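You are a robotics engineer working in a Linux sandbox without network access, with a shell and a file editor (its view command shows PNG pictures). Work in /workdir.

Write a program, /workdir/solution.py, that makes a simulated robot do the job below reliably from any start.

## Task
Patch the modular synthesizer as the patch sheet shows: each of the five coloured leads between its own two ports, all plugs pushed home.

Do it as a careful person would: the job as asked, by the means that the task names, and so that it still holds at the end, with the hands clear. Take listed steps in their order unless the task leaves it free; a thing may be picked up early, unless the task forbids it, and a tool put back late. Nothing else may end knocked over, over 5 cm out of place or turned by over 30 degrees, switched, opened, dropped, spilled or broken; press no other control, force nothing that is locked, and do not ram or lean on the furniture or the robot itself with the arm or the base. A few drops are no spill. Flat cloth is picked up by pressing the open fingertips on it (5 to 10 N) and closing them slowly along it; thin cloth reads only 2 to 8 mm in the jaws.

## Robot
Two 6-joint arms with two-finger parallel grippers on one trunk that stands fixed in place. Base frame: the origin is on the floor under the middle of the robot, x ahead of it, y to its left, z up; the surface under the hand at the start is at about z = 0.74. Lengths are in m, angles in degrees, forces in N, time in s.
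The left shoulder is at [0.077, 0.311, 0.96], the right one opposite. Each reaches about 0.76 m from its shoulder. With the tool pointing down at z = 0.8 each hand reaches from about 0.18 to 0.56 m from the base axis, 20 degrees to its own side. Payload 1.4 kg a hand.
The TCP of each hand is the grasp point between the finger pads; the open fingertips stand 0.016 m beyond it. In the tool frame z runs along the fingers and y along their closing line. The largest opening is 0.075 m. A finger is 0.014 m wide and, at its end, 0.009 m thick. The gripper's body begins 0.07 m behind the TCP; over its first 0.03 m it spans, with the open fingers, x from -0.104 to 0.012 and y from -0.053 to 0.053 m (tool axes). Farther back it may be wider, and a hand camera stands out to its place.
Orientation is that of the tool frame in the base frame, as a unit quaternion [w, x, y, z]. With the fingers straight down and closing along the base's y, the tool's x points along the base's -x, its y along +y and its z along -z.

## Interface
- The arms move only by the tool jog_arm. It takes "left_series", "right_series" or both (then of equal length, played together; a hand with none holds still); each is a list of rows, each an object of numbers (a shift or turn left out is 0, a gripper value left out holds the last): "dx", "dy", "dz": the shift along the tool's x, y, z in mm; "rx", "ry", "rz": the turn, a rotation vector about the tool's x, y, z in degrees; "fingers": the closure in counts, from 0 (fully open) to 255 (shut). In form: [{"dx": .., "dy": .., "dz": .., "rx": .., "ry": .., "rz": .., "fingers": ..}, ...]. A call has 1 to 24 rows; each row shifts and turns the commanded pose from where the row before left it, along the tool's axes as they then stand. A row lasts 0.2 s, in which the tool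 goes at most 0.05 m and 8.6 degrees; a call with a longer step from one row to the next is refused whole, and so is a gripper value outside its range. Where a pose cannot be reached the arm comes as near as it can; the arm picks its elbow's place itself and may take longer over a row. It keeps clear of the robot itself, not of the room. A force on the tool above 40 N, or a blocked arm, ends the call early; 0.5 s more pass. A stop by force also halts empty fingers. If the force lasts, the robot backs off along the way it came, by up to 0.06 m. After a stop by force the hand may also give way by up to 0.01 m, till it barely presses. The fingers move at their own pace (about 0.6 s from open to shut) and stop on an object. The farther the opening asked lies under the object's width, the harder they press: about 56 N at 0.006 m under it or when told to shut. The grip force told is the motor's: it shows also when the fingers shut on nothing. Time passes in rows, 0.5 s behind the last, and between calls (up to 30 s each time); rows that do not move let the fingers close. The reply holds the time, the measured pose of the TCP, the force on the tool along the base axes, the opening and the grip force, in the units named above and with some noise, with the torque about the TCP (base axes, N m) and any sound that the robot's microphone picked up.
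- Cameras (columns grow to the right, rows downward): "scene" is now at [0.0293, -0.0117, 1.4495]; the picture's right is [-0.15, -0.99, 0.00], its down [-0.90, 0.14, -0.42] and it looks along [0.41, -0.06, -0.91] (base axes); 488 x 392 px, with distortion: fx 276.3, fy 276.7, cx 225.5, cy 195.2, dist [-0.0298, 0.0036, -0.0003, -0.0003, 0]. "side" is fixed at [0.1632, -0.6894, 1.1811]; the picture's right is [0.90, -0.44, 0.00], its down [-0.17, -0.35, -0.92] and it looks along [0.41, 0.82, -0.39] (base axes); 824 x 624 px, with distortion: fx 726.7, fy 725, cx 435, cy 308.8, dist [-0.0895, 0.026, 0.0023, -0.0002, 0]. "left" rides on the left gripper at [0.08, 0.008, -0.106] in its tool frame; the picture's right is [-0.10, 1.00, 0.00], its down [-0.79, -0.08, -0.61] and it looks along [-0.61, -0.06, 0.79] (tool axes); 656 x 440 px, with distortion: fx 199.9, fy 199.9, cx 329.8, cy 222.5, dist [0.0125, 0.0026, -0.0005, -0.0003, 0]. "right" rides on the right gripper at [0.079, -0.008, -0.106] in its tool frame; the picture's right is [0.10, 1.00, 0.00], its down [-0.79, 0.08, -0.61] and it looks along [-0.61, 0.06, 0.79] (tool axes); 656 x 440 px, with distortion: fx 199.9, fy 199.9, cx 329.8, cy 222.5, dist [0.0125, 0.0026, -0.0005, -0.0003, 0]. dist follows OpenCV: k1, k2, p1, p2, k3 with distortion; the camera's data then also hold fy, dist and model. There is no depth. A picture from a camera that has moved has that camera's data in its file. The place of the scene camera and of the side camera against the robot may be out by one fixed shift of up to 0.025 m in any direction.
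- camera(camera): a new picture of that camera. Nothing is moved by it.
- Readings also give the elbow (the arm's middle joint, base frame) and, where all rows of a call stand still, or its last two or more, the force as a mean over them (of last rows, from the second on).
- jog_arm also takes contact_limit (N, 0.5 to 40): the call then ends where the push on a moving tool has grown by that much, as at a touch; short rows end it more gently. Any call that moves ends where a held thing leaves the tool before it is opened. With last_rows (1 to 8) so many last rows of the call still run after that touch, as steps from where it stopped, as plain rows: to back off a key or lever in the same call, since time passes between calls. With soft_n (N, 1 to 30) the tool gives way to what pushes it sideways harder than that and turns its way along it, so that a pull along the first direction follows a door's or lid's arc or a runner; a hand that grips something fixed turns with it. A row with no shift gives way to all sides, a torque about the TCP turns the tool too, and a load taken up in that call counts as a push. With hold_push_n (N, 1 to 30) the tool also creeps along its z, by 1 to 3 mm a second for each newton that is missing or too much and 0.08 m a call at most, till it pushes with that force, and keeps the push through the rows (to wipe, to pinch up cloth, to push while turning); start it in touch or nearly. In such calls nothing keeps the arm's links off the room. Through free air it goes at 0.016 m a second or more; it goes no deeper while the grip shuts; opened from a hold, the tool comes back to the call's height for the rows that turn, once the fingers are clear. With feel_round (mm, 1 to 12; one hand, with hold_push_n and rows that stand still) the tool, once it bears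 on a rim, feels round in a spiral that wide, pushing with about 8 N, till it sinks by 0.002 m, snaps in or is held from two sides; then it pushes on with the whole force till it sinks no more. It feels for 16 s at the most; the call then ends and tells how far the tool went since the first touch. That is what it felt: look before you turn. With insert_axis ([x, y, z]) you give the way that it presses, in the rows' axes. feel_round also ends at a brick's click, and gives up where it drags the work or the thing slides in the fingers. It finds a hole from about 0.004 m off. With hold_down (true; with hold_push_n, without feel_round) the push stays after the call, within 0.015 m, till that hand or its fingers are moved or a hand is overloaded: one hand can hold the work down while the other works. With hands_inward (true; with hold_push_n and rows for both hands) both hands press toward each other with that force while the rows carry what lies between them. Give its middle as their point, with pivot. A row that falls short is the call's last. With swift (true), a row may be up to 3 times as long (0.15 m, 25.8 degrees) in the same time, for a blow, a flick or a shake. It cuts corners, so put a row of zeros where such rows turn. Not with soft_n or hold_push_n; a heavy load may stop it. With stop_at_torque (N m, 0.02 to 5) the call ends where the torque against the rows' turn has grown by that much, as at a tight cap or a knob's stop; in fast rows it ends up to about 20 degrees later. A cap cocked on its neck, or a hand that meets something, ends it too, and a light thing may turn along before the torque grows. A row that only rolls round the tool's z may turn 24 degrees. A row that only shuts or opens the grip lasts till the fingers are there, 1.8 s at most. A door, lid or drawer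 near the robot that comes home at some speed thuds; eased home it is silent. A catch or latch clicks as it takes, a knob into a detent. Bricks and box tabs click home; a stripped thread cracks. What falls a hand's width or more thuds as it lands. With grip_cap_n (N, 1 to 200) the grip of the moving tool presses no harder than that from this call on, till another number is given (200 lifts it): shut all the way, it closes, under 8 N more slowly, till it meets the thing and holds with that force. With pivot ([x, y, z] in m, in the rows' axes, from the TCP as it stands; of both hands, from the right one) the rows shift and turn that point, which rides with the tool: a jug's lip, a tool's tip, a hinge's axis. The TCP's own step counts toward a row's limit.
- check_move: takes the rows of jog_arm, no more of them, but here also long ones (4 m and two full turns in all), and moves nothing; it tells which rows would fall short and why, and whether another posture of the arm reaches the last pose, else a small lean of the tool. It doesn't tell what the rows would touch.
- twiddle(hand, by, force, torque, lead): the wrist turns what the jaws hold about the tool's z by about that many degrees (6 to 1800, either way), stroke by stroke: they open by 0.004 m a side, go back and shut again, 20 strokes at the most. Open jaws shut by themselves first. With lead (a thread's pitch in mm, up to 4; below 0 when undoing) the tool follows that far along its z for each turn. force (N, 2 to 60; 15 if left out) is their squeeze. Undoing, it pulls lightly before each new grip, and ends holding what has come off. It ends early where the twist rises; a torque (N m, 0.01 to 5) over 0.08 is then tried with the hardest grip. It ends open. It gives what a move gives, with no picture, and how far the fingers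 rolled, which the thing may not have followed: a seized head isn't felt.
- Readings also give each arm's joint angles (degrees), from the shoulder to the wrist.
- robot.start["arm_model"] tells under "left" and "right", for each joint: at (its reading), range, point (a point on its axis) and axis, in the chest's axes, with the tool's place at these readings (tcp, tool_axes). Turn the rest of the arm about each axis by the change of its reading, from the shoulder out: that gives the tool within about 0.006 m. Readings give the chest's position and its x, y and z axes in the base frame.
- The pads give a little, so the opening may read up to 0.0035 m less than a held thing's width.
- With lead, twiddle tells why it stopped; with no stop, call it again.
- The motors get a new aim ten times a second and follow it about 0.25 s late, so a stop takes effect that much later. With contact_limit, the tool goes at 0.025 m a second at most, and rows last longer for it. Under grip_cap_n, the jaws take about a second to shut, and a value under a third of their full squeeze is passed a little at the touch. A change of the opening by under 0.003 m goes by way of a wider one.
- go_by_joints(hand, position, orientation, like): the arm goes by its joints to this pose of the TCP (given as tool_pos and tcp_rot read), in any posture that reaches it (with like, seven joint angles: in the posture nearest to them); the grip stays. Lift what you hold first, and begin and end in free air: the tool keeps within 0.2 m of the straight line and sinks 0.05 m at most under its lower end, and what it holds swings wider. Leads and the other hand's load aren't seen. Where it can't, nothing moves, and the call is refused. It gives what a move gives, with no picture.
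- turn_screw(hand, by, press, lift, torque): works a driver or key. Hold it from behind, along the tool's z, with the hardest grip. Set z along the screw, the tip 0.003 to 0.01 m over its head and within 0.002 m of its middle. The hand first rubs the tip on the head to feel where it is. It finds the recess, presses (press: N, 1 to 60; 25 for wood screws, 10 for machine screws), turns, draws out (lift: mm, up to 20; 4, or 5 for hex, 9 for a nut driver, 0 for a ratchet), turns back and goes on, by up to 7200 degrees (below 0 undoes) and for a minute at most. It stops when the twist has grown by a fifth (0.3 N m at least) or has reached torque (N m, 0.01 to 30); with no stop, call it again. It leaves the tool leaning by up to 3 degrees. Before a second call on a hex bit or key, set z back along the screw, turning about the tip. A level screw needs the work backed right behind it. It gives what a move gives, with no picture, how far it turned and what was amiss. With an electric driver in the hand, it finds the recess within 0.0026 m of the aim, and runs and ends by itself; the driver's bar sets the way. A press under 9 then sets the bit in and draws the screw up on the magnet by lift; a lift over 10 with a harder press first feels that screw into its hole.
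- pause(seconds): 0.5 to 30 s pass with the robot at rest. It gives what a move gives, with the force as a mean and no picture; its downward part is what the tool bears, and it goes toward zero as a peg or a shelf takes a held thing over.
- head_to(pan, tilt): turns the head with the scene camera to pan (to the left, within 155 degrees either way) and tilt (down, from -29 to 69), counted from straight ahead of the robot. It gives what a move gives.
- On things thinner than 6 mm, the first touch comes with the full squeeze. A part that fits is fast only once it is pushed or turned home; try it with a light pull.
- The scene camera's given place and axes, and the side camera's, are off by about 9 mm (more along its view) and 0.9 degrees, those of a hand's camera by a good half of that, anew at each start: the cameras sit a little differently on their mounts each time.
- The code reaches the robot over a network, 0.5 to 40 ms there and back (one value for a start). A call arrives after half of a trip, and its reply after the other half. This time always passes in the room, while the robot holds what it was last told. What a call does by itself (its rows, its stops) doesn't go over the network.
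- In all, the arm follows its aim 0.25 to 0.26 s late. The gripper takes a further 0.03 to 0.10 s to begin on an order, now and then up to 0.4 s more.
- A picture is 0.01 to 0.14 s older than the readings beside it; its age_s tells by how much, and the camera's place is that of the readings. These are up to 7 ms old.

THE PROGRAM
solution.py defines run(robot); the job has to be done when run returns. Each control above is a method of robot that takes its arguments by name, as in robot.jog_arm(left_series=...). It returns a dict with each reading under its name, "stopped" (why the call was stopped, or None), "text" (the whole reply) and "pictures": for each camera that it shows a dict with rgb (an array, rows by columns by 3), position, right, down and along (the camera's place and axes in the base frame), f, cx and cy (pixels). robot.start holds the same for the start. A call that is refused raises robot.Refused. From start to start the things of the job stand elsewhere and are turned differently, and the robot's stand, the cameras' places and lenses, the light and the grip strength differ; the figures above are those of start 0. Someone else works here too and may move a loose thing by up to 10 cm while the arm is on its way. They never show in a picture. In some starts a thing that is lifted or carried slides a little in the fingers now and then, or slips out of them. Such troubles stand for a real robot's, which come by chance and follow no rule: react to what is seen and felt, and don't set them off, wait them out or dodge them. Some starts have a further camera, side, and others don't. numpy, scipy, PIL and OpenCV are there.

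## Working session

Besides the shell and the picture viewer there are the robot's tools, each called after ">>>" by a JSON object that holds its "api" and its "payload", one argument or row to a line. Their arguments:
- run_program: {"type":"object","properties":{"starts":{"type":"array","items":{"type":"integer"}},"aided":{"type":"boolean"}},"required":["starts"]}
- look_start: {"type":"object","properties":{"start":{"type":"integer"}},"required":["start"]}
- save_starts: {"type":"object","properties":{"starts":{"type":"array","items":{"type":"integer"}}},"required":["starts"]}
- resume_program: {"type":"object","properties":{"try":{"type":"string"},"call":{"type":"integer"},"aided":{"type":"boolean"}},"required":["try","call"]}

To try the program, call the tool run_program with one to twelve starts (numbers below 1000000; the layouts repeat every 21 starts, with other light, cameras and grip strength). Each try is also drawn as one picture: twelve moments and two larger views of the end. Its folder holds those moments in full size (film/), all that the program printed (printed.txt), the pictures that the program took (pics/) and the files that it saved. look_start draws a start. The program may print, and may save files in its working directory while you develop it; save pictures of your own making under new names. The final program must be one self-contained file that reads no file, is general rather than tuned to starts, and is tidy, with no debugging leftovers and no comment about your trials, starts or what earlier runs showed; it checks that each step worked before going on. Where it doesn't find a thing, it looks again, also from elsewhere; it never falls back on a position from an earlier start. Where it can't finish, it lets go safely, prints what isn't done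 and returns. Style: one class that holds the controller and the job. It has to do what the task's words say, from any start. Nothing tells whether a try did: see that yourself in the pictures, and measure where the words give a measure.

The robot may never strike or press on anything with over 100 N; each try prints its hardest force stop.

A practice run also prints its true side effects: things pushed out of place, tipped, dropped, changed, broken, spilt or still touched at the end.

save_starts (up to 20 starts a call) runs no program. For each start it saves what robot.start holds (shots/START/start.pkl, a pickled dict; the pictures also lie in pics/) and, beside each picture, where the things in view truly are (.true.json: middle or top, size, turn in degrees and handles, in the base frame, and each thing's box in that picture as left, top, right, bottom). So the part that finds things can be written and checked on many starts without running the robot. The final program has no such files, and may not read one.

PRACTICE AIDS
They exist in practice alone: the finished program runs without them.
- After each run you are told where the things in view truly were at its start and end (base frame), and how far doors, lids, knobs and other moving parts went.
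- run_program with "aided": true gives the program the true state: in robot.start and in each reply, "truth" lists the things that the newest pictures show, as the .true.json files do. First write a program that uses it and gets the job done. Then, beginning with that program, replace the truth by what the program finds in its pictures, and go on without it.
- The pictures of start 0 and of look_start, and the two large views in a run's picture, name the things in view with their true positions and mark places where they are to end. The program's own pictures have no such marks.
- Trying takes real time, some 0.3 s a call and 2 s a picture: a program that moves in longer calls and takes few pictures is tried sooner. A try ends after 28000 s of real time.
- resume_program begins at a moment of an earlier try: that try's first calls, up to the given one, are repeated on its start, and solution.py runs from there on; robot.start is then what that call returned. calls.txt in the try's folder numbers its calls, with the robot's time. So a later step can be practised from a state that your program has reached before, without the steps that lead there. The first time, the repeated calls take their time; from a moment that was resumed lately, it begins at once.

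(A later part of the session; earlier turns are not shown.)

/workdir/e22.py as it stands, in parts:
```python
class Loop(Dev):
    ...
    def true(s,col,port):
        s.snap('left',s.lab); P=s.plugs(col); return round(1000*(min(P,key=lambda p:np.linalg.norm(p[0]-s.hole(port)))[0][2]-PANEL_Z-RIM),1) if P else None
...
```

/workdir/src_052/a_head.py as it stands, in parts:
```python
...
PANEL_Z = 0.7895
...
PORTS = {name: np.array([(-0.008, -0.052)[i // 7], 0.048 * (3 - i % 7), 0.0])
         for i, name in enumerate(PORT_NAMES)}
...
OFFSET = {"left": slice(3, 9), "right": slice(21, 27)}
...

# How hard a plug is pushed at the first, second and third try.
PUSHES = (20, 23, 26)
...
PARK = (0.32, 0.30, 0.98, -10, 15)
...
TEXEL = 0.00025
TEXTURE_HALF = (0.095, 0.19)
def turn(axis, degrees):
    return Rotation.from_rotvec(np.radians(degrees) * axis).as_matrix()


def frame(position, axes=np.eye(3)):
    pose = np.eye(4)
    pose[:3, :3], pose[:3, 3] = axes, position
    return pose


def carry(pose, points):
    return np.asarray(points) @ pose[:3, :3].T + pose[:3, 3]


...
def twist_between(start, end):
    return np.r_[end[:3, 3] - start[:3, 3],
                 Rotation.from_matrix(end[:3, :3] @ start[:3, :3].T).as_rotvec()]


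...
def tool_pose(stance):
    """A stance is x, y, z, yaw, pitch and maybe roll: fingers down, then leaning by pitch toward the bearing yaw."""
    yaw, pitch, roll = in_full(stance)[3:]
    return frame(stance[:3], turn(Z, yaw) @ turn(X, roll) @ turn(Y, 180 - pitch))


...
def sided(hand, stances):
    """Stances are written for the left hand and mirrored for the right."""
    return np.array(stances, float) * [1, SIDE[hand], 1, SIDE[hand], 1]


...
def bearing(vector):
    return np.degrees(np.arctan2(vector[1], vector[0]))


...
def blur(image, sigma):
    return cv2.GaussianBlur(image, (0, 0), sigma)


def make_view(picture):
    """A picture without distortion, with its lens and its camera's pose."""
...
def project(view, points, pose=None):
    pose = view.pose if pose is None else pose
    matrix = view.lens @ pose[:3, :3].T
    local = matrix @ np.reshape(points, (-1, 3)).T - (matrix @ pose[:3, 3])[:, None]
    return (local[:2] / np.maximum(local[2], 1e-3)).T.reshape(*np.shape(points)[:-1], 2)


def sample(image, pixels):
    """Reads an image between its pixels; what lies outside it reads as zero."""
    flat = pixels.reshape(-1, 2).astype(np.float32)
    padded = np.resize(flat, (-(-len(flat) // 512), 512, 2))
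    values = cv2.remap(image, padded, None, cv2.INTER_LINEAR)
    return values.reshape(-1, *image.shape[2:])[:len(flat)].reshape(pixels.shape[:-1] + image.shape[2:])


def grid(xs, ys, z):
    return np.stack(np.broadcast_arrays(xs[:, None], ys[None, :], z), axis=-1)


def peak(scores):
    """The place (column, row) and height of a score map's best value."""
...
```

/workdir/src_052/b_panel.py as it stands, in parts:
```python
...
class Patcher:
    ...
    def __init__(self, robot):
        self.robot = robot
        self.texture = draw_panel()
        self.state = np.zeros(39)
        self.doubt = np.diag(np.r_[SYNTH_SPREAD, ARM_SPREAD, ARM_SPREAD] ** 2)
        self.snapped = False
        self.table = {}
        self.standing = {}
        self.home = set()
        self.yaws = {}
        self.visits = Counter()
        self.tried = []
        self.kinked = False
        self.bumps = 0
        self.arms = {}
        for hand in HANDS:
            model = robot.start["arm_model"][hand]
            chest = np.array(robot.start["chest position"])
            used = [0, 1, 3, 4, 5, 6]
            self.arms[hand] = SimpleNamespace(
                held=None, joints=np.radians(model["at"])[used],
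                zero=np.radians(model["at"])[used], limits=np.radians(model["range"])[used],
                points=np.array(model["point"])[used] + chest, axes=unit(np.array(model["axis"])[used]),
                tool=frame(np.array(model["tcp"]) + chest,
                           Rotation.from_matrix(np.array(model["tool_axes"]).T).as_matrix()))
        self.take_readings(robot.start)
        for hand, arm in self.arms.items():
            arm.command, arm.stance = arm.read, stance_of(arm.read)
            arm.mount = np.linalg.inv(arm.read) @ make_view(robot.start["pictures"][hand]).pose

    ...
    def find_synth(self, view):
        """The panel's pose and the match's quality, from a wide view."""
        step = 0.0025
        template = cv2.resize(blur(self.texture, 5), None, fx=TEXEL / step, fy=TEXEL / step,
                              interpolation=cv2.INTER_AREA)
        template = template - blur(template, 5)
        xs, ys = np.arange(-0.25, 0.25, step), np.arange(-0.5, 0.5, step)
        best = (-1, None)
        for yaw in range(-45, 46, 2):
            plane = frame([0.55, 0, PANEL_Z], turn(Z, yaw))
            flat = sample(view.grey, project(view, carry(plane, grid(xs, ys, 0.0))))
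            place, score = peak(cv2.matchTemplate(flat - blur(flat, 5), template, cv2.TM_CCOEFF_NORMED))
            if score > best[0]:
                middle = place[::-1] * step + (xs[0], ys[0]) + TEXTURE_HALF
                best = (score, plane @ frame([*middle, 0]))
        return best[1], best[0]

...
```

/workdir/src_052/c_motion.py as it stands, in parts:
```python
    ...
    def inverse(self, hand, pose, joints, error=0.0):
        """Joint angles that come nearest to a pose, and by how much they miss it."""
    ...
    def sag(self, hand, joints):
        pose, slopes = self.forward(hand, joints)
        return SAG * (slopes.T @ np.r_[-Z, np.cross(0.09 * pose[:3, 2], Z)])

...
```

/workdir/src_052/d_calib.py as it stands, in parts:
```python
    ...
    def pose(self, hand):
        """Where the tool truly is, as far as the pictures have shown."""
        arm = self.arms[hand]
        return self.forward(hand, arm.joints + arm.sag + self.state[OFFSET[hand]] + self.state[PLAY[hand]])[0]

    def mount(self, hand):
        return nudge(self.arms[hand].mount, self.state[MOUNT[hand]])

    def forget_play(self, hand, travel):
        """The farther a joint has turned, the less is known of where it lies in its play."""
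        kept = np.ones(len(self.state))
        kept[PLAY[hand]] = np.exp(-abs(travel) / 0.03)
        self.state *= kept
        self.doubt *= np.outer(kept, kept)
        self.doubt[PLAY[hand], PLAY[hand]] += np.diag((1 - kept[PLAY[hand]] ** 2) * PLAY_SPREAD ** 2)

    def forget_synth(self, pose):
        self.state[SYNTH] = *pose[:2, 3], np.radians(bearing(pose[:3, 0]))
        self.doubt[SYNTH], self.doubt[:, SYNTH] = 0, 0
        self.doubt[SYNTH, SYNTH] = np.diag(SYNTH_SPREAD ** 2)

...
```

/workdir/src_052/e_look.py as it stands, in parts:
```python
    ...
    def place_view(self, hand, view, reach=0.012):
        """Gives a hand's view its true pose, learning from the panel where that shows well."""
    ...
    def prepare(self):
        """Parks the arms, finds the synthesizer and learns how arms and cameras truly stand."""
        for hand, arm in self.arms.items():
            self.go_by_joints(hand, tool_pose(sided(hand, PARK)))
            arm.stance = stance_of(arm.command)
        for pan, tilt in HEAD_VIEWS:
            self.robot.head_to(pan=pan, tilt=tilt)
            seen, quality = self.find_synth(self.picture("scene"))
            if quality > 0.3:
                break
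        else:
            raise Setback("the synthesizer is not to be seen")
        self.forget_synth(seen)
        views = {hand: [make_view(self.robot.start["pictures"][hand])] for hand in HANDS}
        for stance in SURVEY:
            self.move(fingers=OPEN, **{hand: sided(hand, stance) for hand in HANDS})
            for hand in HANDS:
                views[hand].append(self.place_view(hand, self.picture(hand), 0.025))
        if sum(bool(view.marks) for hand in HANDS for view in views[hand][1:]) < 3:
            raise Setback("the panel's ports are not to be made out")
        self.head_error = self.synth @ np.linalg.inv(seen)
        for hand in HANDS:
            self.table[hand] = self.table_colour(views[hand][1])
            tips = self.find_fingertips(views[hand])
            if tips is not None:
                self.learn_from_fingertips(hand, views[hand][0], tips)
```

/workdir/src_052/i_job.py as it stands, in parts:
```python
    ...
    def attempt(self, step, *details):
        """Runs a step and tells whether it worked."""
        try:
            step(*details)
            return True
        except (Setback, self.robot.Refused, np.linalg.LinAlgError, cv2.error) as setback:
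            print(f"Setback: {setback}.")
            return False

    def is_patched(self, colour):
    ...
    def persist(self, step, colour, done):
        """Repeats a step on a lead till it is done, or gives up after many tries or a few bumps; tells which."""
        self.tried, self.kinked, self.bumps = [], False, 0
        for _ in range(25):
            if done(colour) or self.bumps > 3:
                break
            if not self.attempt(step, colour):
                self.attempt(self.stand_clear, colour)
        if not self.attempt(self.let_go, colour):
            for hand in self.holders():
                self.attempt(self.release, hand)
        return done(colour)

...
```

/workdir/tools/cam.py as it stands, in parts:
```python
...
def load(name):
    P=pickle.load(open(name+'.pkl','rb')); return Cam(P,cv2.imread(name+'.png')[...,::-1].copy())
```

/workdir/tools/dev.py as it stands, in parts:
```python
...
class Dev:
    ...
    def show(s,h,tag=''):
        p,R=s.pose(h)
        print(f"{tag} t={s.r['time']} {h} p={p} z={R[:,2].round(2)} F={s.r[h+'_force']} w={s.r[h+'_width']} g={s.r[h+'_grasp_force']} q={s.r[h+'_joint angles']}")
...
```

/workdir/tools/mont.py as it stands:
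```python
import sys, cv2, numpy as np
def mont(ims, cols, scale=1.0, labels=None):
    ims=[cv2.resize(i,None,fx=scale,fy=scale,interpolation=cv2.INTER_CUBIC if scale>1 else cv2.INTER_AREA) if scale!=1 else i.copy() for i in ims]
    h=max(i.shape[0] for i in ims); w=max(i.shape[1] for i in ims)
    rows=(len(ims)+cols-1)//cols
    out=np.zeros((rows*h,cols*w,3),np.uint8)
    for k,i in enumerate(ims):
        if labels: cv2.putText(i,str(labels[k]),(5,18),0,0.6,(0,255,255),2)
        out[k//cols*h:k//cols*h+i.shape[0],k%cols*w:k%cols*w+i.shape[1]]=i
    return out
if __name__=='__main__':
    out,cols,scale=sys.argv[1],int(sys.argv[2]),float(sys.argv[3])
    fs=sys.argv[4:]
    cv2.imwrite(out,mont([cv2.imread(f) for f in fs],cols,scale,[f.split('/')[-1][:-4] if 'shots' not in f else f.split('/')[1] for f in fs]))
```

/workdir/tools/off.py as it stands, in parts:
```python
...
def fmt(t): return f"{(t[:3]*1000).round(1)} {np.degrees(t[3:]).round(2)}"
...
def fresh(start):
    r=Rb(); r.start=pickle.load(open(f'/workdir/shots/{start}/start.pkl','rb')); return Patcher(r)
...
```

```bash
cd /workdir && cat > tools/replay.py <<'E'
exec(open('/workdir/tools/off.py').read())
import os
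def pic(d,name):
    P=json.load(open(f'{d}/pics/{name}.json')); P['rgb']=cv2.imread(f'{d}/pics/{name}.png')[...,::-1].copy(); return P
def boot(d):
    s=fresh(230)
    for hand,arm in s.arms.items():
        pass
    return s
def setpose(s,hand,view):
    arm=s.arms[hand]; arm.read=view.pose@np.linalg.inv(arm.mount)
    seed=s.inverse(hand,tool_pose(sided(hand,PARK)),arm.zero)[0] if not hasattr(arm,'seen') else arm.joints
    arm.seen=1
    j=s.inverse(hand,arm.read,seed)[0]; j=s.inverse(hand,arm.read,j)[0]
    s.forget_play(hand,j-arm.joints); arm.joints,arm.sag=j,s.sag(hand,j)
def names(d,lo,hi):
    fs=[f[:-5] for f in os.listdir(d+'/pics') if f.endswith('.json')]
    return sorted([f for f in fs if lo<=int(f.split('_')[0])<=hi],key=lambda f:int(f.split('_')[0]))
E
cat > tools/rp1.py <<'E'
exec(open('/workdir/tools/replay.py').read())
d='/workdir/runs/'+sys.argv[1]; s=boot(d)
seen,q=s.find_synth(make_view(pic(d,'004_scene'))); s.forget_synth(seen); print(s.state[:3],q)
for n in names(d,5,int(sys.argv[2])):
    hand=n.split('_')[1]
    if hand=='scene': print(n, s.find_synth(make_view(pic(d,n)))[0][:2,3]); continue
    v=make_view(pic(d,n)); setpose(s,hand,v); before=s.pose(hand)@s.mount(hand)
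    s.place_view(hand,v,0.025 if int(n[:3])<15 else 0.012)
    print(n,len(v.marks.points) if v.marks else None,round(getattr(v,'surprise',-1),1),s.state[:3],np.degrees(s.state[OFFSET[hand]]).round(1),fmt(twist_between(before,v.pose)))
E
timeout 200 python tools/rp1.py 052_start230 130
```

```text
[ 0.5953  0.1818 -0.0175] 0.43458718
006_left 24 7.1 [0.5589 0.1808 0.0053] [ 0.1 -0.2 -0.5  2.9  2.  -2.9] [-0.9 10.1 12.1] [ 3.19  1.36 -2.64]
007_right 32 12.6 [0.5536 0.1582 0.0036] [ 2.6  0.4 -0.6  0.8 -0.1  2.7] [-5.2 26.1  4.4] [0.23 0.75 0.02]
010_left 32 6.4 [ 0.5498  0.1654 -0.0096] [ 1.2 -0.6 -0.5  2.9  1.9 -2.9] [ 2.7  8.2 -5.7] [ 1.22 -1.64 -0.55]
011_right 38 12.5 [0.548  0.1628 0.0091] [ 2.2 -0.6 -1.5  2.2  0.1  1.9] [11.5  0.2  2.2] [-1.82 -1.99  0.05]
013_left 28 13.2 [ 0.5514  0.166  -0.003 ] [ 2.2 -1.1  0.3  2.4  2.6 -1.9] [-7.9  9.  -0.1] [ 0.33 -0.   -0.87]
014_right 27 29.6 [0.5513 0.1623 0.0086] [ 3.7 -0.9 -0.6  1.3  0.9  3.2] [-12.   -7.9   0.1] [-0.42  0.34  0.63]
017_left 20 9.6 [0.5514 0.1646 0.0064] [ 2.2 -1.4  0.3  2.3  2.6 -1.3] [2.9 1.4 0.4] [-1.03  0.05  0.49]
018_right 25 13.7 [0.551  0.1633 0.0109] [ 3.4 -0.6 -0.9  1.3  0.5  2.9] [2.1 0.4 2. ] [ 1.3   0.37 -0.33]
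022_left 21 10.3 [0.5505 0.1658 0.0102] [ 1.6 -1.7  0.5  2.5  2.4 -1.6] [ 4.   5.1 -0.3] [ 0.24  0.17 -0.07]
036_right None 46.7 [0.5505 0.1658 0.0102] [ 3.6 -0.7 -0.9  1.3  0.6  3.2] [0. 0. 0.] [0. 0. 0.]
038_right None 43.0 [0.5505 0.1658 0.0102] [ 3.6 -0.7 -0.9  1.3  0.6  3.2] [0. 0. 0.] [0. 0. 0.]
041_right None 52.2 [0.5505 0.1658 0.0102] [ 3.6 -0.7 -0.9  1.3  0.6  3.2] [0. 0. 0.] [0. 0. 0.]
044_right None 55.0 [0.5505 0.1658 0.0102] [ 3.6 -0.7 -0.9  1.3  0.6  3.2] [0. 0. 0.] [0. 0. 0.]
047_right None 56.0 [0.5505 0.1658 0.0102] [ 3.6 -0.7 -0.9  1.3  0.6  3.2] [0. 0. 0.] [0. 0. 0.]
062_left 10 22.1 [0.5533 0.1679 0.001 ] [ 1.5 -0.4 -0.6  2.4  2.2 -2.3] [12.   3.9 -2.5] [ 0.03 -0.63 -0.29]
064_left 26 15.4 [ 0.5545  0.1688 -0.0037] [ 1.1 -0.1 -0.9  2.8  2.1 -2.9] [ 4.3  2.2 -1.2] [ 0.79 -0.27 -0.23]
067_left None -1 [ 0.5545  0.1688 -0.0037] [ 1.1 -0.1 -0.9  2.8  2.1 -2.9] [0. 0. 0.] [0. 0. 0.]
070_left 10 2.0 [ 0.5546  0.1695 -0.0042] [ 1.1  0.  -0.8  2.6  2.1 -2.9] [ 1.7 -0.1 -0.7] [ 0.02 -0.11 -0.25]
073_left None -1 [ 0.5546  0.1695 -0.0042] [ 1.1  0.  -0.8  2.6  2.1 -2.9] [0. 0. 0.] [0. 0. 0.]
076_left 19 5.5 [ 0.5545  0.1701 -0.0046] [ 1.  -0.1 -0.8  2.8  2.  -3.1] [ 1.5  2.6 -0.9] [ 0.59 -0.22  0.1 ]
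079_left 9 9.8 [ 0.5542  0.1712 -0.0044] [ 0.8 -0.1 -0.6  2.7  2.  -3.3] [1.5 4.2 0.1] [ 0.65 -0.39 -0.4 ]
082_left 9 1.4 [ 0.5544  0.1712 -0.005 ] [ 0.9 -0.1 -0.6  2.7  2.  -3.3] [ 0.  -0.9 -0.7] [ 0.07  0.14 -0.16]
085_left 26 4.8 [ 0.5543  0.1717 -0.0055] [ 0.8 -0.2 -0.5  2.7  2.  -3.4] [ 1.8  0.9 -0.9] [ 0.24 -0.2   0.12]
087_left None -1 [ 0.5543  0.1717 -0.0055] [ 0.8 -0.2 -0.5  2.7  2.  -3.4] [0. 0. 0.] [0. 0. 0.]
091_left 10 1.1 [ 0.5544  0.172  -0.0058] [ 0.8 -0.1 -0.5  2.7  2.  -3.4] [ 0.4 -0.4 -0.7] [ 0.05  0.09 -0.16]
093_left None -1 [ 0.5544  0.172  -0.0058] [ 0.8 -0.1 -0.5  2.7  2.  -3.4] [0. 0. 0.] [0. 0. 0.]
104_left 9 15.9 [ 0.555   0.1716 -0.0074] [ 0.9 -0.2 -0.5  2.6  2.1 -3.4] [-0.  -1.3 -0. ] [0.26 0.31 0.69]
106_left 26 2.3 [ 0.5548  0.172  -0.0074] [ 0.9 -0.2 -0.4  2.7  2.1 -3.4] [ 1.   1.2 -0.7] [ 0.29 -0.07  0.08]
108_left None -1 [ 0.5548  0.172  -0.0074] [ 0.9 -0.2 -0.4  2.7  2.1 -3.4] [0. 0. 0.] [0. 0. 0.]
112_left 10 0.5 [ 0.5549  0.172  -0.0075] [ 0.9 -0.2 -0.4  2.6  2.1 -3.4] [ 0.5  0.2 -0.5] [ 0.09 -0.09 -0.03]
114_left None -1 [ 0.5549  0.172  -0.0075] [ 0.9 -0.2 -0.4  2.6  2.1 -3.4] [0. 0. 0.] [0. 0. 0.]
117_left 20 2.0 [ 0.5546  0.1723 -0.007 ] [ 0.9 -0.3 -0.3  2.6  2.1 -3.4] [ 0.3  1.6 -0.4] [ 0.29 -0.06 -0.08]
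120_left None -1 [ 0.5546  0.1723 -0.007 ] [ 0.9 -0.3 -0.3  2.6  2.1 -3.4] [0. 0. 0.] [0. 0. 0.]
128_left 23 4.2 [ 0.5547  0.1728 -0.0072] [ 0.8 -0.3 -0.1  2.5  2.  -3.5] [-0.7  1.9 -0.1] [ 0.09 -0.11 -0.12]
129_right None 40.9 [ 0.5547  0.1728 -0.0072] [ 4.1 -1.5 -0.9  1.6  1.1  4.6] [0. 0. 0.] [0. 0. 0.]
```

```bash
cd /workdir && cat > tools/rp2.py <<'E'
exec(open('/workdir/tools/replay.py').read())
import re
s=fresh(230)
ims=[]
for d in sorted(glob.glob('/workdir/runs/04[178]_start*')+glob.glob('/workdir/runs/052_start*'),key=lambda d:int(d.split('start')[1])%21):
    if not os.path.exists(d+'/pics/004_scene.json'): continue
    v=make_view(pic(d,'004_scene')); t=time.time(); seen,q=s.find_synth(v)
    n=int(d.split('start')[1]); print(n%21,n,seen[:2,3],round(bearing(seen[:3,0])),round(float(q),2),round(time.time()-t,2))
    if n in (230,209):
        im=cv2.resize(show(v.rgb,1),None,fx=3,fy=3,interpolation=cv2.INTER_CUBIC)
        for p in project(v,carry(seen,list(PORTS.values()))): cv2.circle(im,tuple(map(int,(p+.5)*3)),2,(255,0,255),-1)
        ims.append(im[150:700,200:950])
cv2.imwrite('/workdir/v/a.png',np.hstack(ims))
E
timeout 300 python tools/rp2.py; python - <<'E'
import json
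for t in json.load(open('/workdir/shots/230/pics/000_scene.true.json')):
    if 'synth' in str(t) and 'lead' not in str(t): print(t)
E
```

```text
0 210 [0.5701 0.0321] -1 0.76 0.66
0 147 [0.5787 0.0232] -3 0.76 0.65
0 231 [0.5584 0.0223] -1 0.86 0.66
1 148 [0.5414 0.0634] 3 0.81 0.65
1 211 [0.5644 0.0391] 5 0.69 0.66
1 232 [0.5805 0.0399] 3 0.66 0.67
2 212 [ 0.6063 -0.0562] 3 0.52 0.69
2 149 [ 0.5439 -0.0375] 3 0.83 0.68
2 233 [ 0.5578 -0.0655] 3 0.83 0.66
3 150 [0.5759 0.045 ] 3 0.82 0.67
3 213 [0.5676 0.064 ] 3 0.73 0.69
3 234 [0.5475 0.0659] 3 0.76 0.67
4 214 [ 0.5567 -0.0502] 3 0.79 0.66
4 151 [ 0.5616 -0.0543] 1 0.81 0.69
4 235 [ 0.5853 -0.0551] 3 0.58 0.65
5 152 [ 0.5641 -0.0268] 1 0.73 0.67
5 215 [ 0.5742 -0.0221] 3 0.85 0.64
6 216 [ 0.5537 -0.0412] -1 0.85 0.66
7 196 [ 0.5526 -0.0928] -3 0.84 0.69
7 217 [ 0.5593 -0.0918] -3 0.81 0.69
7 154 [ 0.5866 -0.0815] -3 0.61 0.66
8 197 [ 0.5728 -0.0604] 3 0.77 0.67
8 218 [ 0.5606 -0.0598] 3 0.88 0.68
9 219 [ 0.5998 -0.0616] 1 0.71 0.66
9 156 [ 0.5665 -0.0396] -1 0.79 0.69
9 198 [ 0.5734 -0.0325] -1 0.74 0.72
10 199 [ 0.5725 -0.0555] -1 0.66 0.68
11 200 [ 0.5506 -0.0663] -1 0.83 0.67
12 201 [ 0.5581 -0.0204] -1 0.75 0.67
13 202 [ 0.5909 -0.1243] 3 0.56 0.69
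14 203 [ 0.5782 -0.0469] 3 0.85 0.68
14 224 [ 0.5603 -0.0399] 3 0.81 0.6
15 204 [0.5778 0.005 ] 1 0.64 0.66
15 225 [0.5665 0.0096] 1 0.85 0.64
16 205 [ 0.5471 -0.0009] 3 0.86 0.66
16 226 [ 0.5384 -0.0036] 3 0.83 0.54
17 206 [ 0.5403 -0.0018] 1 0.82 0.65
17 227 [0.5461 0.0025] 1 0.81 0.68
18 207 [ 0.5555 -0.0055] -1 0.73 0.69
18 228 [ 0.5518 -0.0293] 1 0.75 0.68
19 208 [ 0.5816 -0.1028] -1 0.77 0.61
19 229 [ 0.5885 -0.1173] -1 0.72 0.59
20 209 [0.5811 0.1412] 1 0.73 0.58
20 230 [0.5953 0.1818] -1 0.43 0.68
```

View /workdir/v/a.png

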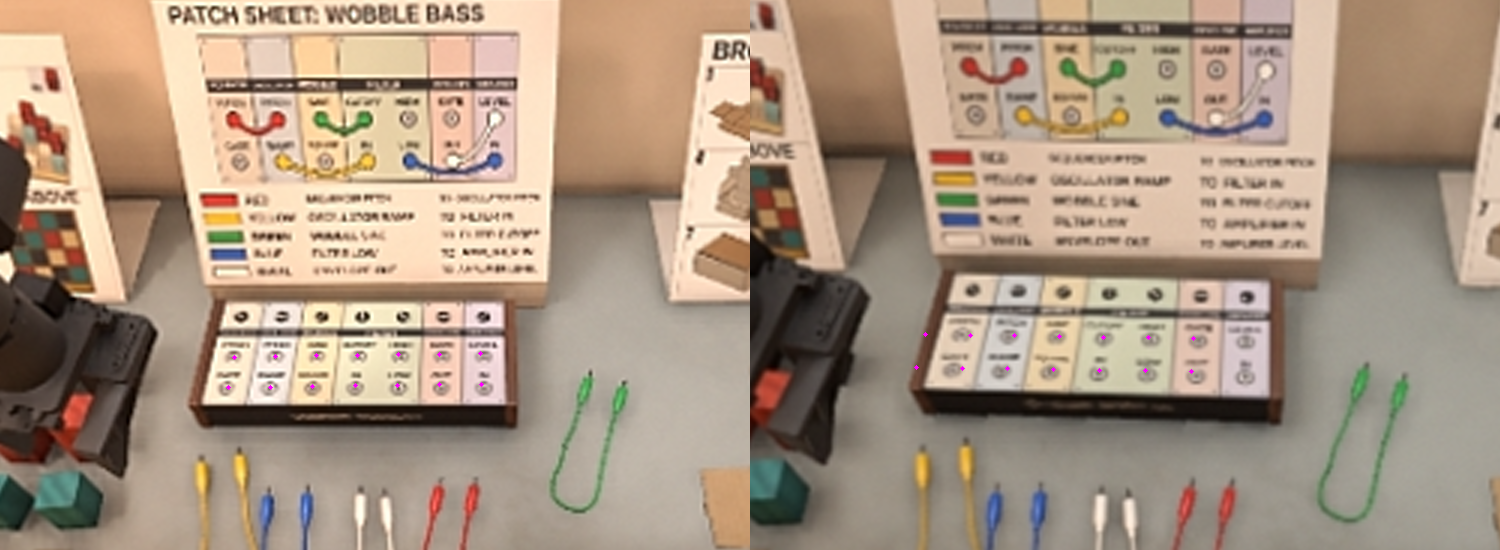

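```bash
cd /workdir && grep -n "head_error\|find_synth" src/*.py; cat > tools/rp3.py <<'E'
exec(open('/workdir/tools/replay.py').read())
cv2.setNumThreads(1)
s=fresh(230)
step=0.0025
template = cv2.resize(blur(s.texture, 5), None, fx=TEXEL / step, fy=TEXEL / step, interpolation=cv2.INTER_AREA)
template = template - blur(template, 5)
xs, ys = np.arange(-0.25, 0.25, step), np.arange(-0.5, 0.5, step)
def allfits(view):
    out=[]
    for yaw,dz in product(range(-6,7,2),np.arange(-0.06,0.061,0.015)):
        plane = frame([0.55, 0, PANEL_Z+dz], turn(Z, yaw))
        flat = sample(view.grey, project(view, carry(plane, grid(xs, ys, 0.0))))
        sc=cv2.matchTemplate(flat - blur(flat, 5), template, cv2.TM_CCOEFF_NORMED)
        for k in range(2):
            place, score = peak(sc)
            middle = place[::-1] * step + (xs[0], ys[0]) + TEXTURE_HALF
            p=(plane @ frame([*middle, 0]))[:3,3]; c=view.pose[:3,3]
            out.append((score,yaw,dz,p,c+(p-c)*(PANEL_Z-c[2])/(p[2]-c[2])))
            c0,r0=place.round().astype(int); sc[max(r0-8,0):r0+9,max(c0-8,0):c0+9]=-1
    return sorted(out,key=lambda o:-o[0])
for d in sorted(glob.glob('/workdir/runs/04[178]_start*')+glob.glob('/workdir/runs/052_start*'),key=lambda d:int(d.split('start')[1])%21):
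    if not os.path.exists(d+'/pics/004_scene.json'): continue
    o=allfits(make_view(pic(d,'004_scene'))); b=o[0]; alias=next(x for x in o if abs(x[4][1]-b[4][1])>0.03)
    n=int(d.split('start')[1]); print(n%21,n,f"{b[0]:.2f} alias {alias[0]:.2f} dz {b[2]*1000:.0f}",b[3][:2].round(3),b[4][:2].round(3))
E
timeout 300 python tools/rp3.py
```

```text
src/b_panel.py:42:    def find_synth(self, view):
src/e_look.py:26:            pose, quality = self.find_synth(self.picture("scene"))
src/e_look.py:27:            self.forget_synth(self.head_error @ pose if quality > 0.3 else self.synth)
src/e_look.py:39:            seen, quality = self.find_synth(self.picture("scene"))
src/e_look.py:52:        self.head_error = self.synth @ np.linalg.inv(seen)
0 210 0.83 alias 0.64 dz 15 [0.558 0.032] [0.57  0.032]
0 147 0.85 alias 0.67 dz 15 [0.567 0.022] [0.579 0.023]
0 231 0.83 alias 0.64 dz 0 [0.558 0.022] [0.558 0.022]
1 148 0.84 alias 0.65 dz 0 [0.541 0.063] [0.541 0.063]
1 211 0.83 alias 0.64 dz 15 [0.553 0.039] [0.564 0.039]
1 232 0.84 alias 0.66 dz 30 [0.557 0.038] [0.581 0.039]
2 212 0.86 alias 0.66 dz 30 [ 0.581 -0.053] [ 0.606 -0.056]
2 149 0.86 alias 0.67 dz 15 [ 0.533 -0.037] [ 0.544 -0.037]
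2 233 0.83 alias 0.65 dz 0 [ 0.558 -0.066] [ 0.558 -0.066]
3 150 0.86 alias 0.67 dz 0 [0.576 0.045] [0.576 0.045]
3 213 0.86 alias 0.67 dz 15 [0.556 0.063] [0.568 0.064]
3 234 0.84 alias 0.67 dz 15 [0.536 0.065] [0.548 0.066]
4 214 0.85 alias 0.65 dz 0 [ 0.557 -0.05 ] [ 0.557 -0.05 ]
4 151 0.86 alias 0.66 dz 15 [ 0.55  -0.053] [ 0.562 -0.054]
4 235 0.86 alias 0.67 dz 30 [ 0.561 -0.052] [ 0.586 -0.054]
5 152 0.80 alias 0.63 dz 15 [ 0.553 -0.027] [ 0.564 -0.027]
5 215 0.82 alias 0.65 dz 0 [ 0.574 -0.022] [ 0.574 -0.022]
6 216 0.80 alias 0.65 dz 0 [ 0.554 -0.041] [ 0.554 -0.041]
7 196 0.82 alias 0.64 dz 0 [ 0.553 -0.093] [ 0.553 -0.093]
7 217 0.83 alias 0.65 dz 0 [ 0.559 -0.092] [ 0.559 -0.092]
7 154 0.83 alias 0.64 dz 30 [ 0.562 -0.078] [ 0.587 -0.081]
8 197 0.84 alias 0.64 dz 15 [ 0.561 -0.059] [ 0.573 -0.06 ]
8 218 0.84 alias 0.66 dz 0 [ 0.561 -0.06 ] [ 0.561 -0.06 ]
9 219 0.79 alias 0.61 dz 15 [ 0.588 -0.06 ] [ 0.6   -0.061]
9 156 0.84 alias 0.67 dz 15 [ 0.555 -0.039] [ 0.567 -0.04 ]
9 198 0.77 alias 0.59 dz -15 [ 0.585 -0.033] [ 0.573 -0.033]
10 199 0.81 alias 0.64 dz 15 [ 0.561 -0.054] [ 0.572 -0.056]
11 200 0.83 alias 0.65 dz 15 [ 0.539 -0.065] [ 0.551 -0.066]
12 201 0.84 alias 0.64 dz 15 [ 0.547 -0.02 ] [ 0.558 -0.021]
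13 202 0.83 alias 0.65 dz 30 [ 0.566 -0.116] [ 0.591 -0.122]
14 203 0.80 alias 0.63 dz 0 [ 0.578 -0.047] [ 0.578 -0.047]
14 224 0.81 alias 0.64 dz 15 [ 0.549 -0.039] [ 0.56 -0.04]
15 204 0.80 alias 0.63 dz 30 [0.554 0.006] [0.578 0.006]
15 225 0.82 alias 0.64 dz 0 [0.566 0.01 ] [0.566 0.01 ]
16 205 0.85 alias 0.66 dz 0 [ 0.547 -0.001] [ 0.547 -0.001]
16 226 0.86 alias 0.66 dz 0 [ 0.538 -0.003] [ 0.538 -0.003]
17 206 0.85 alias 0.66 dz 0 [ 0.54  -0.002] [ 0.54  -0.002]
17 227 0.87 alias 0.66 dz 0 [0.546 0.003] [0.546 0.003]
18 207 0.86 alias 0.67 dz 15 [ 0.544 -0.005] [ 0.556 -0.006]
18 228 0.81 alias 0.63 dz 15 [ 0.54  -0.029] [ 0.552 -0.029]
19 208 0.87 alias 0.68 dz 15 [ 0.57  -0.101] [ 0.582 -0.103]
19 229 0.84 alias 0.65 dz 15 [ 0.576 -0.114] [ 0.589 -0.117]
20 209 0.84 alias 0.65 dz 15 [0.569 0.138] [0.581 0.141]
20 230 0.85 alias 0.66 dz 45 [0.557 0.126] [0.594 0.136]
```

```bash
cd /workdir && python - <<'E'
src=open('tools/rp3.py').read().split('for d in sorted')[0]
exec(src)
n=0
for d in sorted(glob.glob('/workdir/runs/04[178]_start*')+glob.glob('/workdir/runs/052_start*')):
    fs=[f for f in names(d,5,9999) if 'scene' in f]
    if not fs: continue
    ref=allfits(make_view(pic(d,'004_scene')))[0]
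    print(d.split('/')[-1],len(fs))
    for f in fs[:14]:
        o=allfits(make_view(pic(d,f))); b=o[0]; alias=next(x for x in o if abs(x[4][1]-b[4][1])>0.03)
        print('  ',f,f"{b[0]:.2f} alias {alias[0]:.2f} dz {(b[2]-ref[2])*1000:.0f}",((b[3]-ref[3])[:2]*1000).round())
E
```

```text
Traceback (most recent call last):
  File "<stdin>", line 7, in <module>
  File "<string>", line 4, in pic
FileNotFoundError: [Errno 2] No such file or directory: '/workdir/runs/041_start153/pics/004_scene.json'
```

```bash
cd /workdir && python - <<'E'
src=open('tools/rp3.py').read().split('for d in sorted')[0]
exec(src)
n=0
for d in sorted(glob.glob('/workdir/runs/04[178]_start*')+glob.glob('/workdir/runs/052_start*')):
    if not os.path.exists(d+'/pics/004_scene.json'): continue
    fs=[f for f in names(d,5,9999) if 'scene' in f]
    if not fs: continue
    ref=allfits(make_view(pic(d,'004_scene')))[0]
    print(d.split('/')[-1],len(fs))
    for f in fs[:14]:
        o=allfits(make_view(pic(d,f))); b=o[0]; alias=next(x for x in o if abs(x[4][1]-b[4][1])>0.03)
        print('  ',f,f"{b[0]:.2f} alias {alias[0]:.2f} dz {(b[2]-ref[2])*1000:.0f}",((b[3]-ref[3])[:2]*1000).round())
E
grep -n "watch_synth" src/*.py
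```

```text
052_start230 32
   133_scene 0.72 alias 0.60 dz 0 [-0. -1.]
   140_scene 0.58 alias 0.47 dz 0 [0. 1.]
   145_scene 0.78 alias 0.63 dz 0 [-0. -0.]
   164_scene 0.59 alias 0.48 dz 0 [0. 1.]
   169_scene 0.78 alias 0.64 dz 0 [-0. -0.]
   176_scene 0.61 alias 0.50 dz 0 [0. 1.]
   181_scene 0.77 alias 0.63 dz 0 [ 0. -0.]
   313_scene 0.60 alias 0.48 dz 0 [0. 1.]
   317_scene 0.77 alias 0.64 dz 0 [ 0. -0.]
   443_scene 0.45 alias 0.36 dz 0 [-0. -2.]
   466_scene 0.63 alias 0.58 dz 0 [0. 1.]
   468_scene 0.63 alias 0.58 dz 0 [0. 1.]
   964_scene 0.76 alias 0.62 dz 0 [ 0. -0.]
   1052_scene 0.61 alias 0.52 dz 0 [0. 0.]
src/e_look.py:22:    def watch_synth(self, hand):
src/g_fetch.py:69:                view = self.watch_synth(hand) if stance == OVERVIEWS[0] else self.look(hand)
src/g_fetch.py:258:        views = {hand: self.watch_synth(hand) for hand in HANDS}
src/h_insert.py:109:        self.watch_synth(hand)
src/h_insert.py:136:        self.measure_held(hand, colour, [self.watch_synth(hand)], 0.01)
```

```bash
cd /workdir && python - <<'E'
def rep(f,a,b):
    s=open(f).read(); assert s.count(a)==1,(f,a,s.count(a)); open(f,'w').write(s.replace(a,b))
rep('src/b_panel.py','''        """The panel's pose and the match's quality, from a wide view."""
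''','''        """The panel's pose and the match's quality, from a wide view.

        Its seeming height is sought too: at a wrong scale, a match one module to the side can be the best.
        """
''')
rep('src/b_panel.py','''        for yaw in range(-45, 46, 2):
            plane = frame([0.55, 0, PANEL_Z], turn(Z, yaw))
''','''        for yaw, height in product(range(-45, 46, 2), PANEL_Z + np.linspace(-0.06, 0.06, 9)):
            plane = frame([0.55, 0, height], turn(Z, yaw))
''')
rep('src/e_look.py','if quality > 0.3 else self.synth','if quality > 0.42 else self.synth')
rep('src/e_look.py','''            if quality > 0.3:
''','''            if quality > 0.55:
''')
rep('src/b_panel.py','''        self.bumps = 0
''','''        self.bumps = 0
        self.setbacks = 0
''')
rep('src/i_job.py','''            print(f"Setback: {setback}.")
''','''            print(f"Setback: {setback}.")
            self.setbacks += 1
''')
rep('src/i_job.py','if done(colour) or self.bumps > 3:','if done(colour) or self.bumps > 3 or self.setbacks >= MOST_SETBACKS:')
rep('src/a_head.py','''# How hard a plug is pushed at''','''# After so many setbacks in all, the job is given up.
MOST_SETBACKS = 20
# How hard a plug is pushed at''')
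E
cat src/[a-z]_*.py > solution.py && python -m py_compile solution.py && awk 'length>120' solution.py; python tools/unused.py
timeout 100 python tools/rp1.py 052_start230 66
cat > tools/rp4.py <<'E'
exec(open('/workdir/tools/replay.py').read())
cv2.setNumThreads(1)
for d in sys.argv[1:]:
    if not os.path.exists(d+'/pics/004_scene.json'): continue
    s=boot(d); seen,q=s.find_synth(make_view(pic(d,'004_scene'))); s.forget_synth(seen); out=[]
    for n in names(d,5,14):
        hand=n.split('_')[1]
        v=make_view(pic(d,n)); setpose(s,hand,v); s.place_view(hand,v,0.025)
        out.append(f"{len(v.marks.points) if v.marks else 0}/{getattr(v,'surprise',-1):.0f}")
    print(d.split('start')[1],f"{q:.2f}",s.state[:2].round(3),*out,flush=True)
E
nproc; ls -d runs/04[78]_start* runs/052_start* | timeout 250 xargs -n 5 -P 8 python tools/rp4.py | sort
```

```text
['__init__']
[ 0.5572  0.1263 -0.0175] 0.80966014
006_left 27 2.8 [0.5549 0.1271 0.0047] [ 0.5 -0.5 -0.2  2.6  1.8 -2.6] [-5.5  7.5 10.4] [ 2.86  1.14 -2.93]
007_right 32 0.3 [0.5556 0.1295 0.0055] [-0.2 -0.3 -0.   0.9 -0.5 -0.3] [-2.6 -3.1  4.1] [0.24 0.72 0.13]
010_left 38 0.9 [0.5544 0.1311 0.004 ] [ 0.  -0.7  0.1  2.5  1.7 -3.4] [-1.5  2.2 -1.9] [ 0.38 -0.2  -0.26]
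011_right 34 0.8 [0.5557 0.134  0.0059] [ 0.6 -0.1 -0.3  1.  -0.4  0.4] [2.1 2.5 2.4] [0.21 0.28 0.37]
013_left 36 1.0 [0.556  0.1348 0.0048] [ 0.1 -0.5  0.2  2.2  1.9 -3.4] [-1.1  0.4  0.3] [ 0.08 -0.31 -0.22]
014_right 27 0.6 [0.556  0.1344 0.0062] [ 0.8 -0.2 -0.1  0.9 -0.2  0.6] [-1.4 -1.   0.3] [-0.01 -0.14  0.02]
017_left 22 2.7 [0.5556 0.1355 0.0063] [-0.1 -0.5  0.2  2.2  1.9 -3.4] [0.6 1.4 1.1] [-0.15  0.02  0.44]
018_right 25 0.4 [0.5556 0.1353 0.0068] [ 0.9 -0.2 -0.1  0.9 -0.2  0.7] [ 0.3 -0.1  0.2] [ 0.11  0.1  -0.19]
022_left 24 1.7 [0.5559 0.1357 0.0054] [-0.2 -0.3  0.   2.4  1.8 -3.5] [ 1.2  0.5 -0.5] [ 0.2  -0.01  0.13]
036_right 36 1.7 [0.5558 0.1352 0.0074] [ 1.  -0.1 -0.3  0.8 -0.3  0.7] [ 3.1 -0.  -0.4] [ 0.04 -0.24 -0.03]
038_right 28 1.4 [0.5556 0.1346 0.0072] [ 0.9 -0.1 -0.3  0.9 -0.4  0.6] [ 0.3 -1.8  0.3] [-0.36  0.02  0.03]
041_right 38 3.7 [0.5551 0.1332 0.0061] [ 0.8 -0.4  0.4  0.5 -0.4  0.6] [-1.  -3.8  1.1] [-0.26 -0.14 -0.1 ]
044_right 39 0.7 [0.555  0.1331 0.0056] [ 0.8 -0.5  0.4  0.6 -0.3  0.6] [-0.5 -0.2  0.2] [-0.06  0.03  0.18]
047_right 35 4.6 [0.5551 0.1332 0.0065] [ 0.8 -0.4  0.2  0.7 -0.3  0.5] [ 2.   0.3 -0.6] [-0.21 -0.28 -0.17]
062_left 16 1.5 [0.5547 0.1334 0.0073] [ 0.1 -0.7  0.3  2.3  2.1 -3.1] [-1.   1.   0.1] [ 0.48 -0.04  0.15]
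064_left 33 3.7 [0.555  0.1337 0.0067] [-0.1 -0.7  0.2  2.4  2.1 -3.3] [ 1.8  1.  -0.6] [ 0.41 -0.18 -0.17]
2
196 0.84 [ 0.557 -0.095] 33/0 32/1 37/1 39/1 34/1 38/1
197 0.86 [ 0.55  -0.061] 34/2 30/1 37/3 40/2 37/1 38/2
198 0.81 [ 0.571 -0.043] 34/1 28/1 36/2 39/1 38/1 38/0
199 0.85 [ 0.547 -0.057] 37/1 35/1 38/2 40/5 37/2 38/1
201 0.85 [ 0.546 -0.02 ] 33/2 34/3 37/4 40/4 37/3 38/2
202 0.90 [ 0.56  -0.109] 32/1 28/3 35/4 38/3 33/2 37/1
203 0.85 [ 0.567 -0.04 ] 38/1 34/1 37/2 39/2 39/7 38/1
204 0.79 [0.551 0.014] 35/0 38/1 38/1 40/1 39/1 39/1
206 0.82 [ 0.546 -0.007] 35/1 34/2 38/1 40/1 39/5 38/1
207 0.82 [ 0.536 -0.026] 35/2 36/1 39/1 40/3 37/2 38/1
208 0.87 [ 0.558 -0.115] 35/0 28/2 36/2 39/4 32/2 36/1
209 0.80 [0.556 0.138] 31/2 32/0 36/5 36/0 37/2 31/2
211 0.82 [0.549 0.043] 31/3 29/3 39/1 39/4 39/2 36/3
212 0.85 [ 0.558 -0.059] 38/3 34/3 35/1 39/2 39/4 38/2
213 0.83 [0.541 0.07 ] 31/2 30/1 39/4 40/4 38/3 33/2
214 0.79 [ 0.554 -0.037] 32/2 37/1 36/1 39/1 39/3 38/1
216 0.85 [ 0.542 -0.036] 32/2 32/1 39/2 40/3 37/1 38/2
217 0.82 [ 0.56  -0.105] 33/1 34/1 37/5 39/3 33/1 38/3
218 0.88 [ 0.552 -0.063] 36/1 32/0 36/3 40/1 37/1 38/3
219 0.82 [ 0.572 -0.047] 34/2 31/1 37/3 40/1 38/8 38/1
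225 0.85 [0.552 0.012] 37/1 38/1 39/2 40/1 39/2 39/1
226 0.83 [0.561 0.006] 38/1 38/5 38/1 40/4 39/0 38/2
227 0.81 [ 0.547 -0.006] 32/1 35/3 39/0 40/2 38/0 39/1
228 0.86 [ 0.534 -0.027] 37/2 35/3 38/1 40/6 37/2 38/2
230 0.81 [0.556 0.134] 27/3 32/0 38/1 34/1 36/1 27/1
231 0.86 [0.54  0.018] 31/1 29/1 39/4 38/1 38/4 37/1
232 0.84 [0.549 0.046] 30/3 32/1 39/1 38/1 39/2 36/1
233 0.83 [ 0.557 -0.055] 35/3 33/2 37/1 39/0 39/3 38/2
235 0.80 [ 0.553 -0.038] 33/1 38/1 37/2 40/1 39/2 38/1
```

```bash
cd /workdir && cp -r src src_053 && cp solution.py final_053.py
```

```text
(no output)
```

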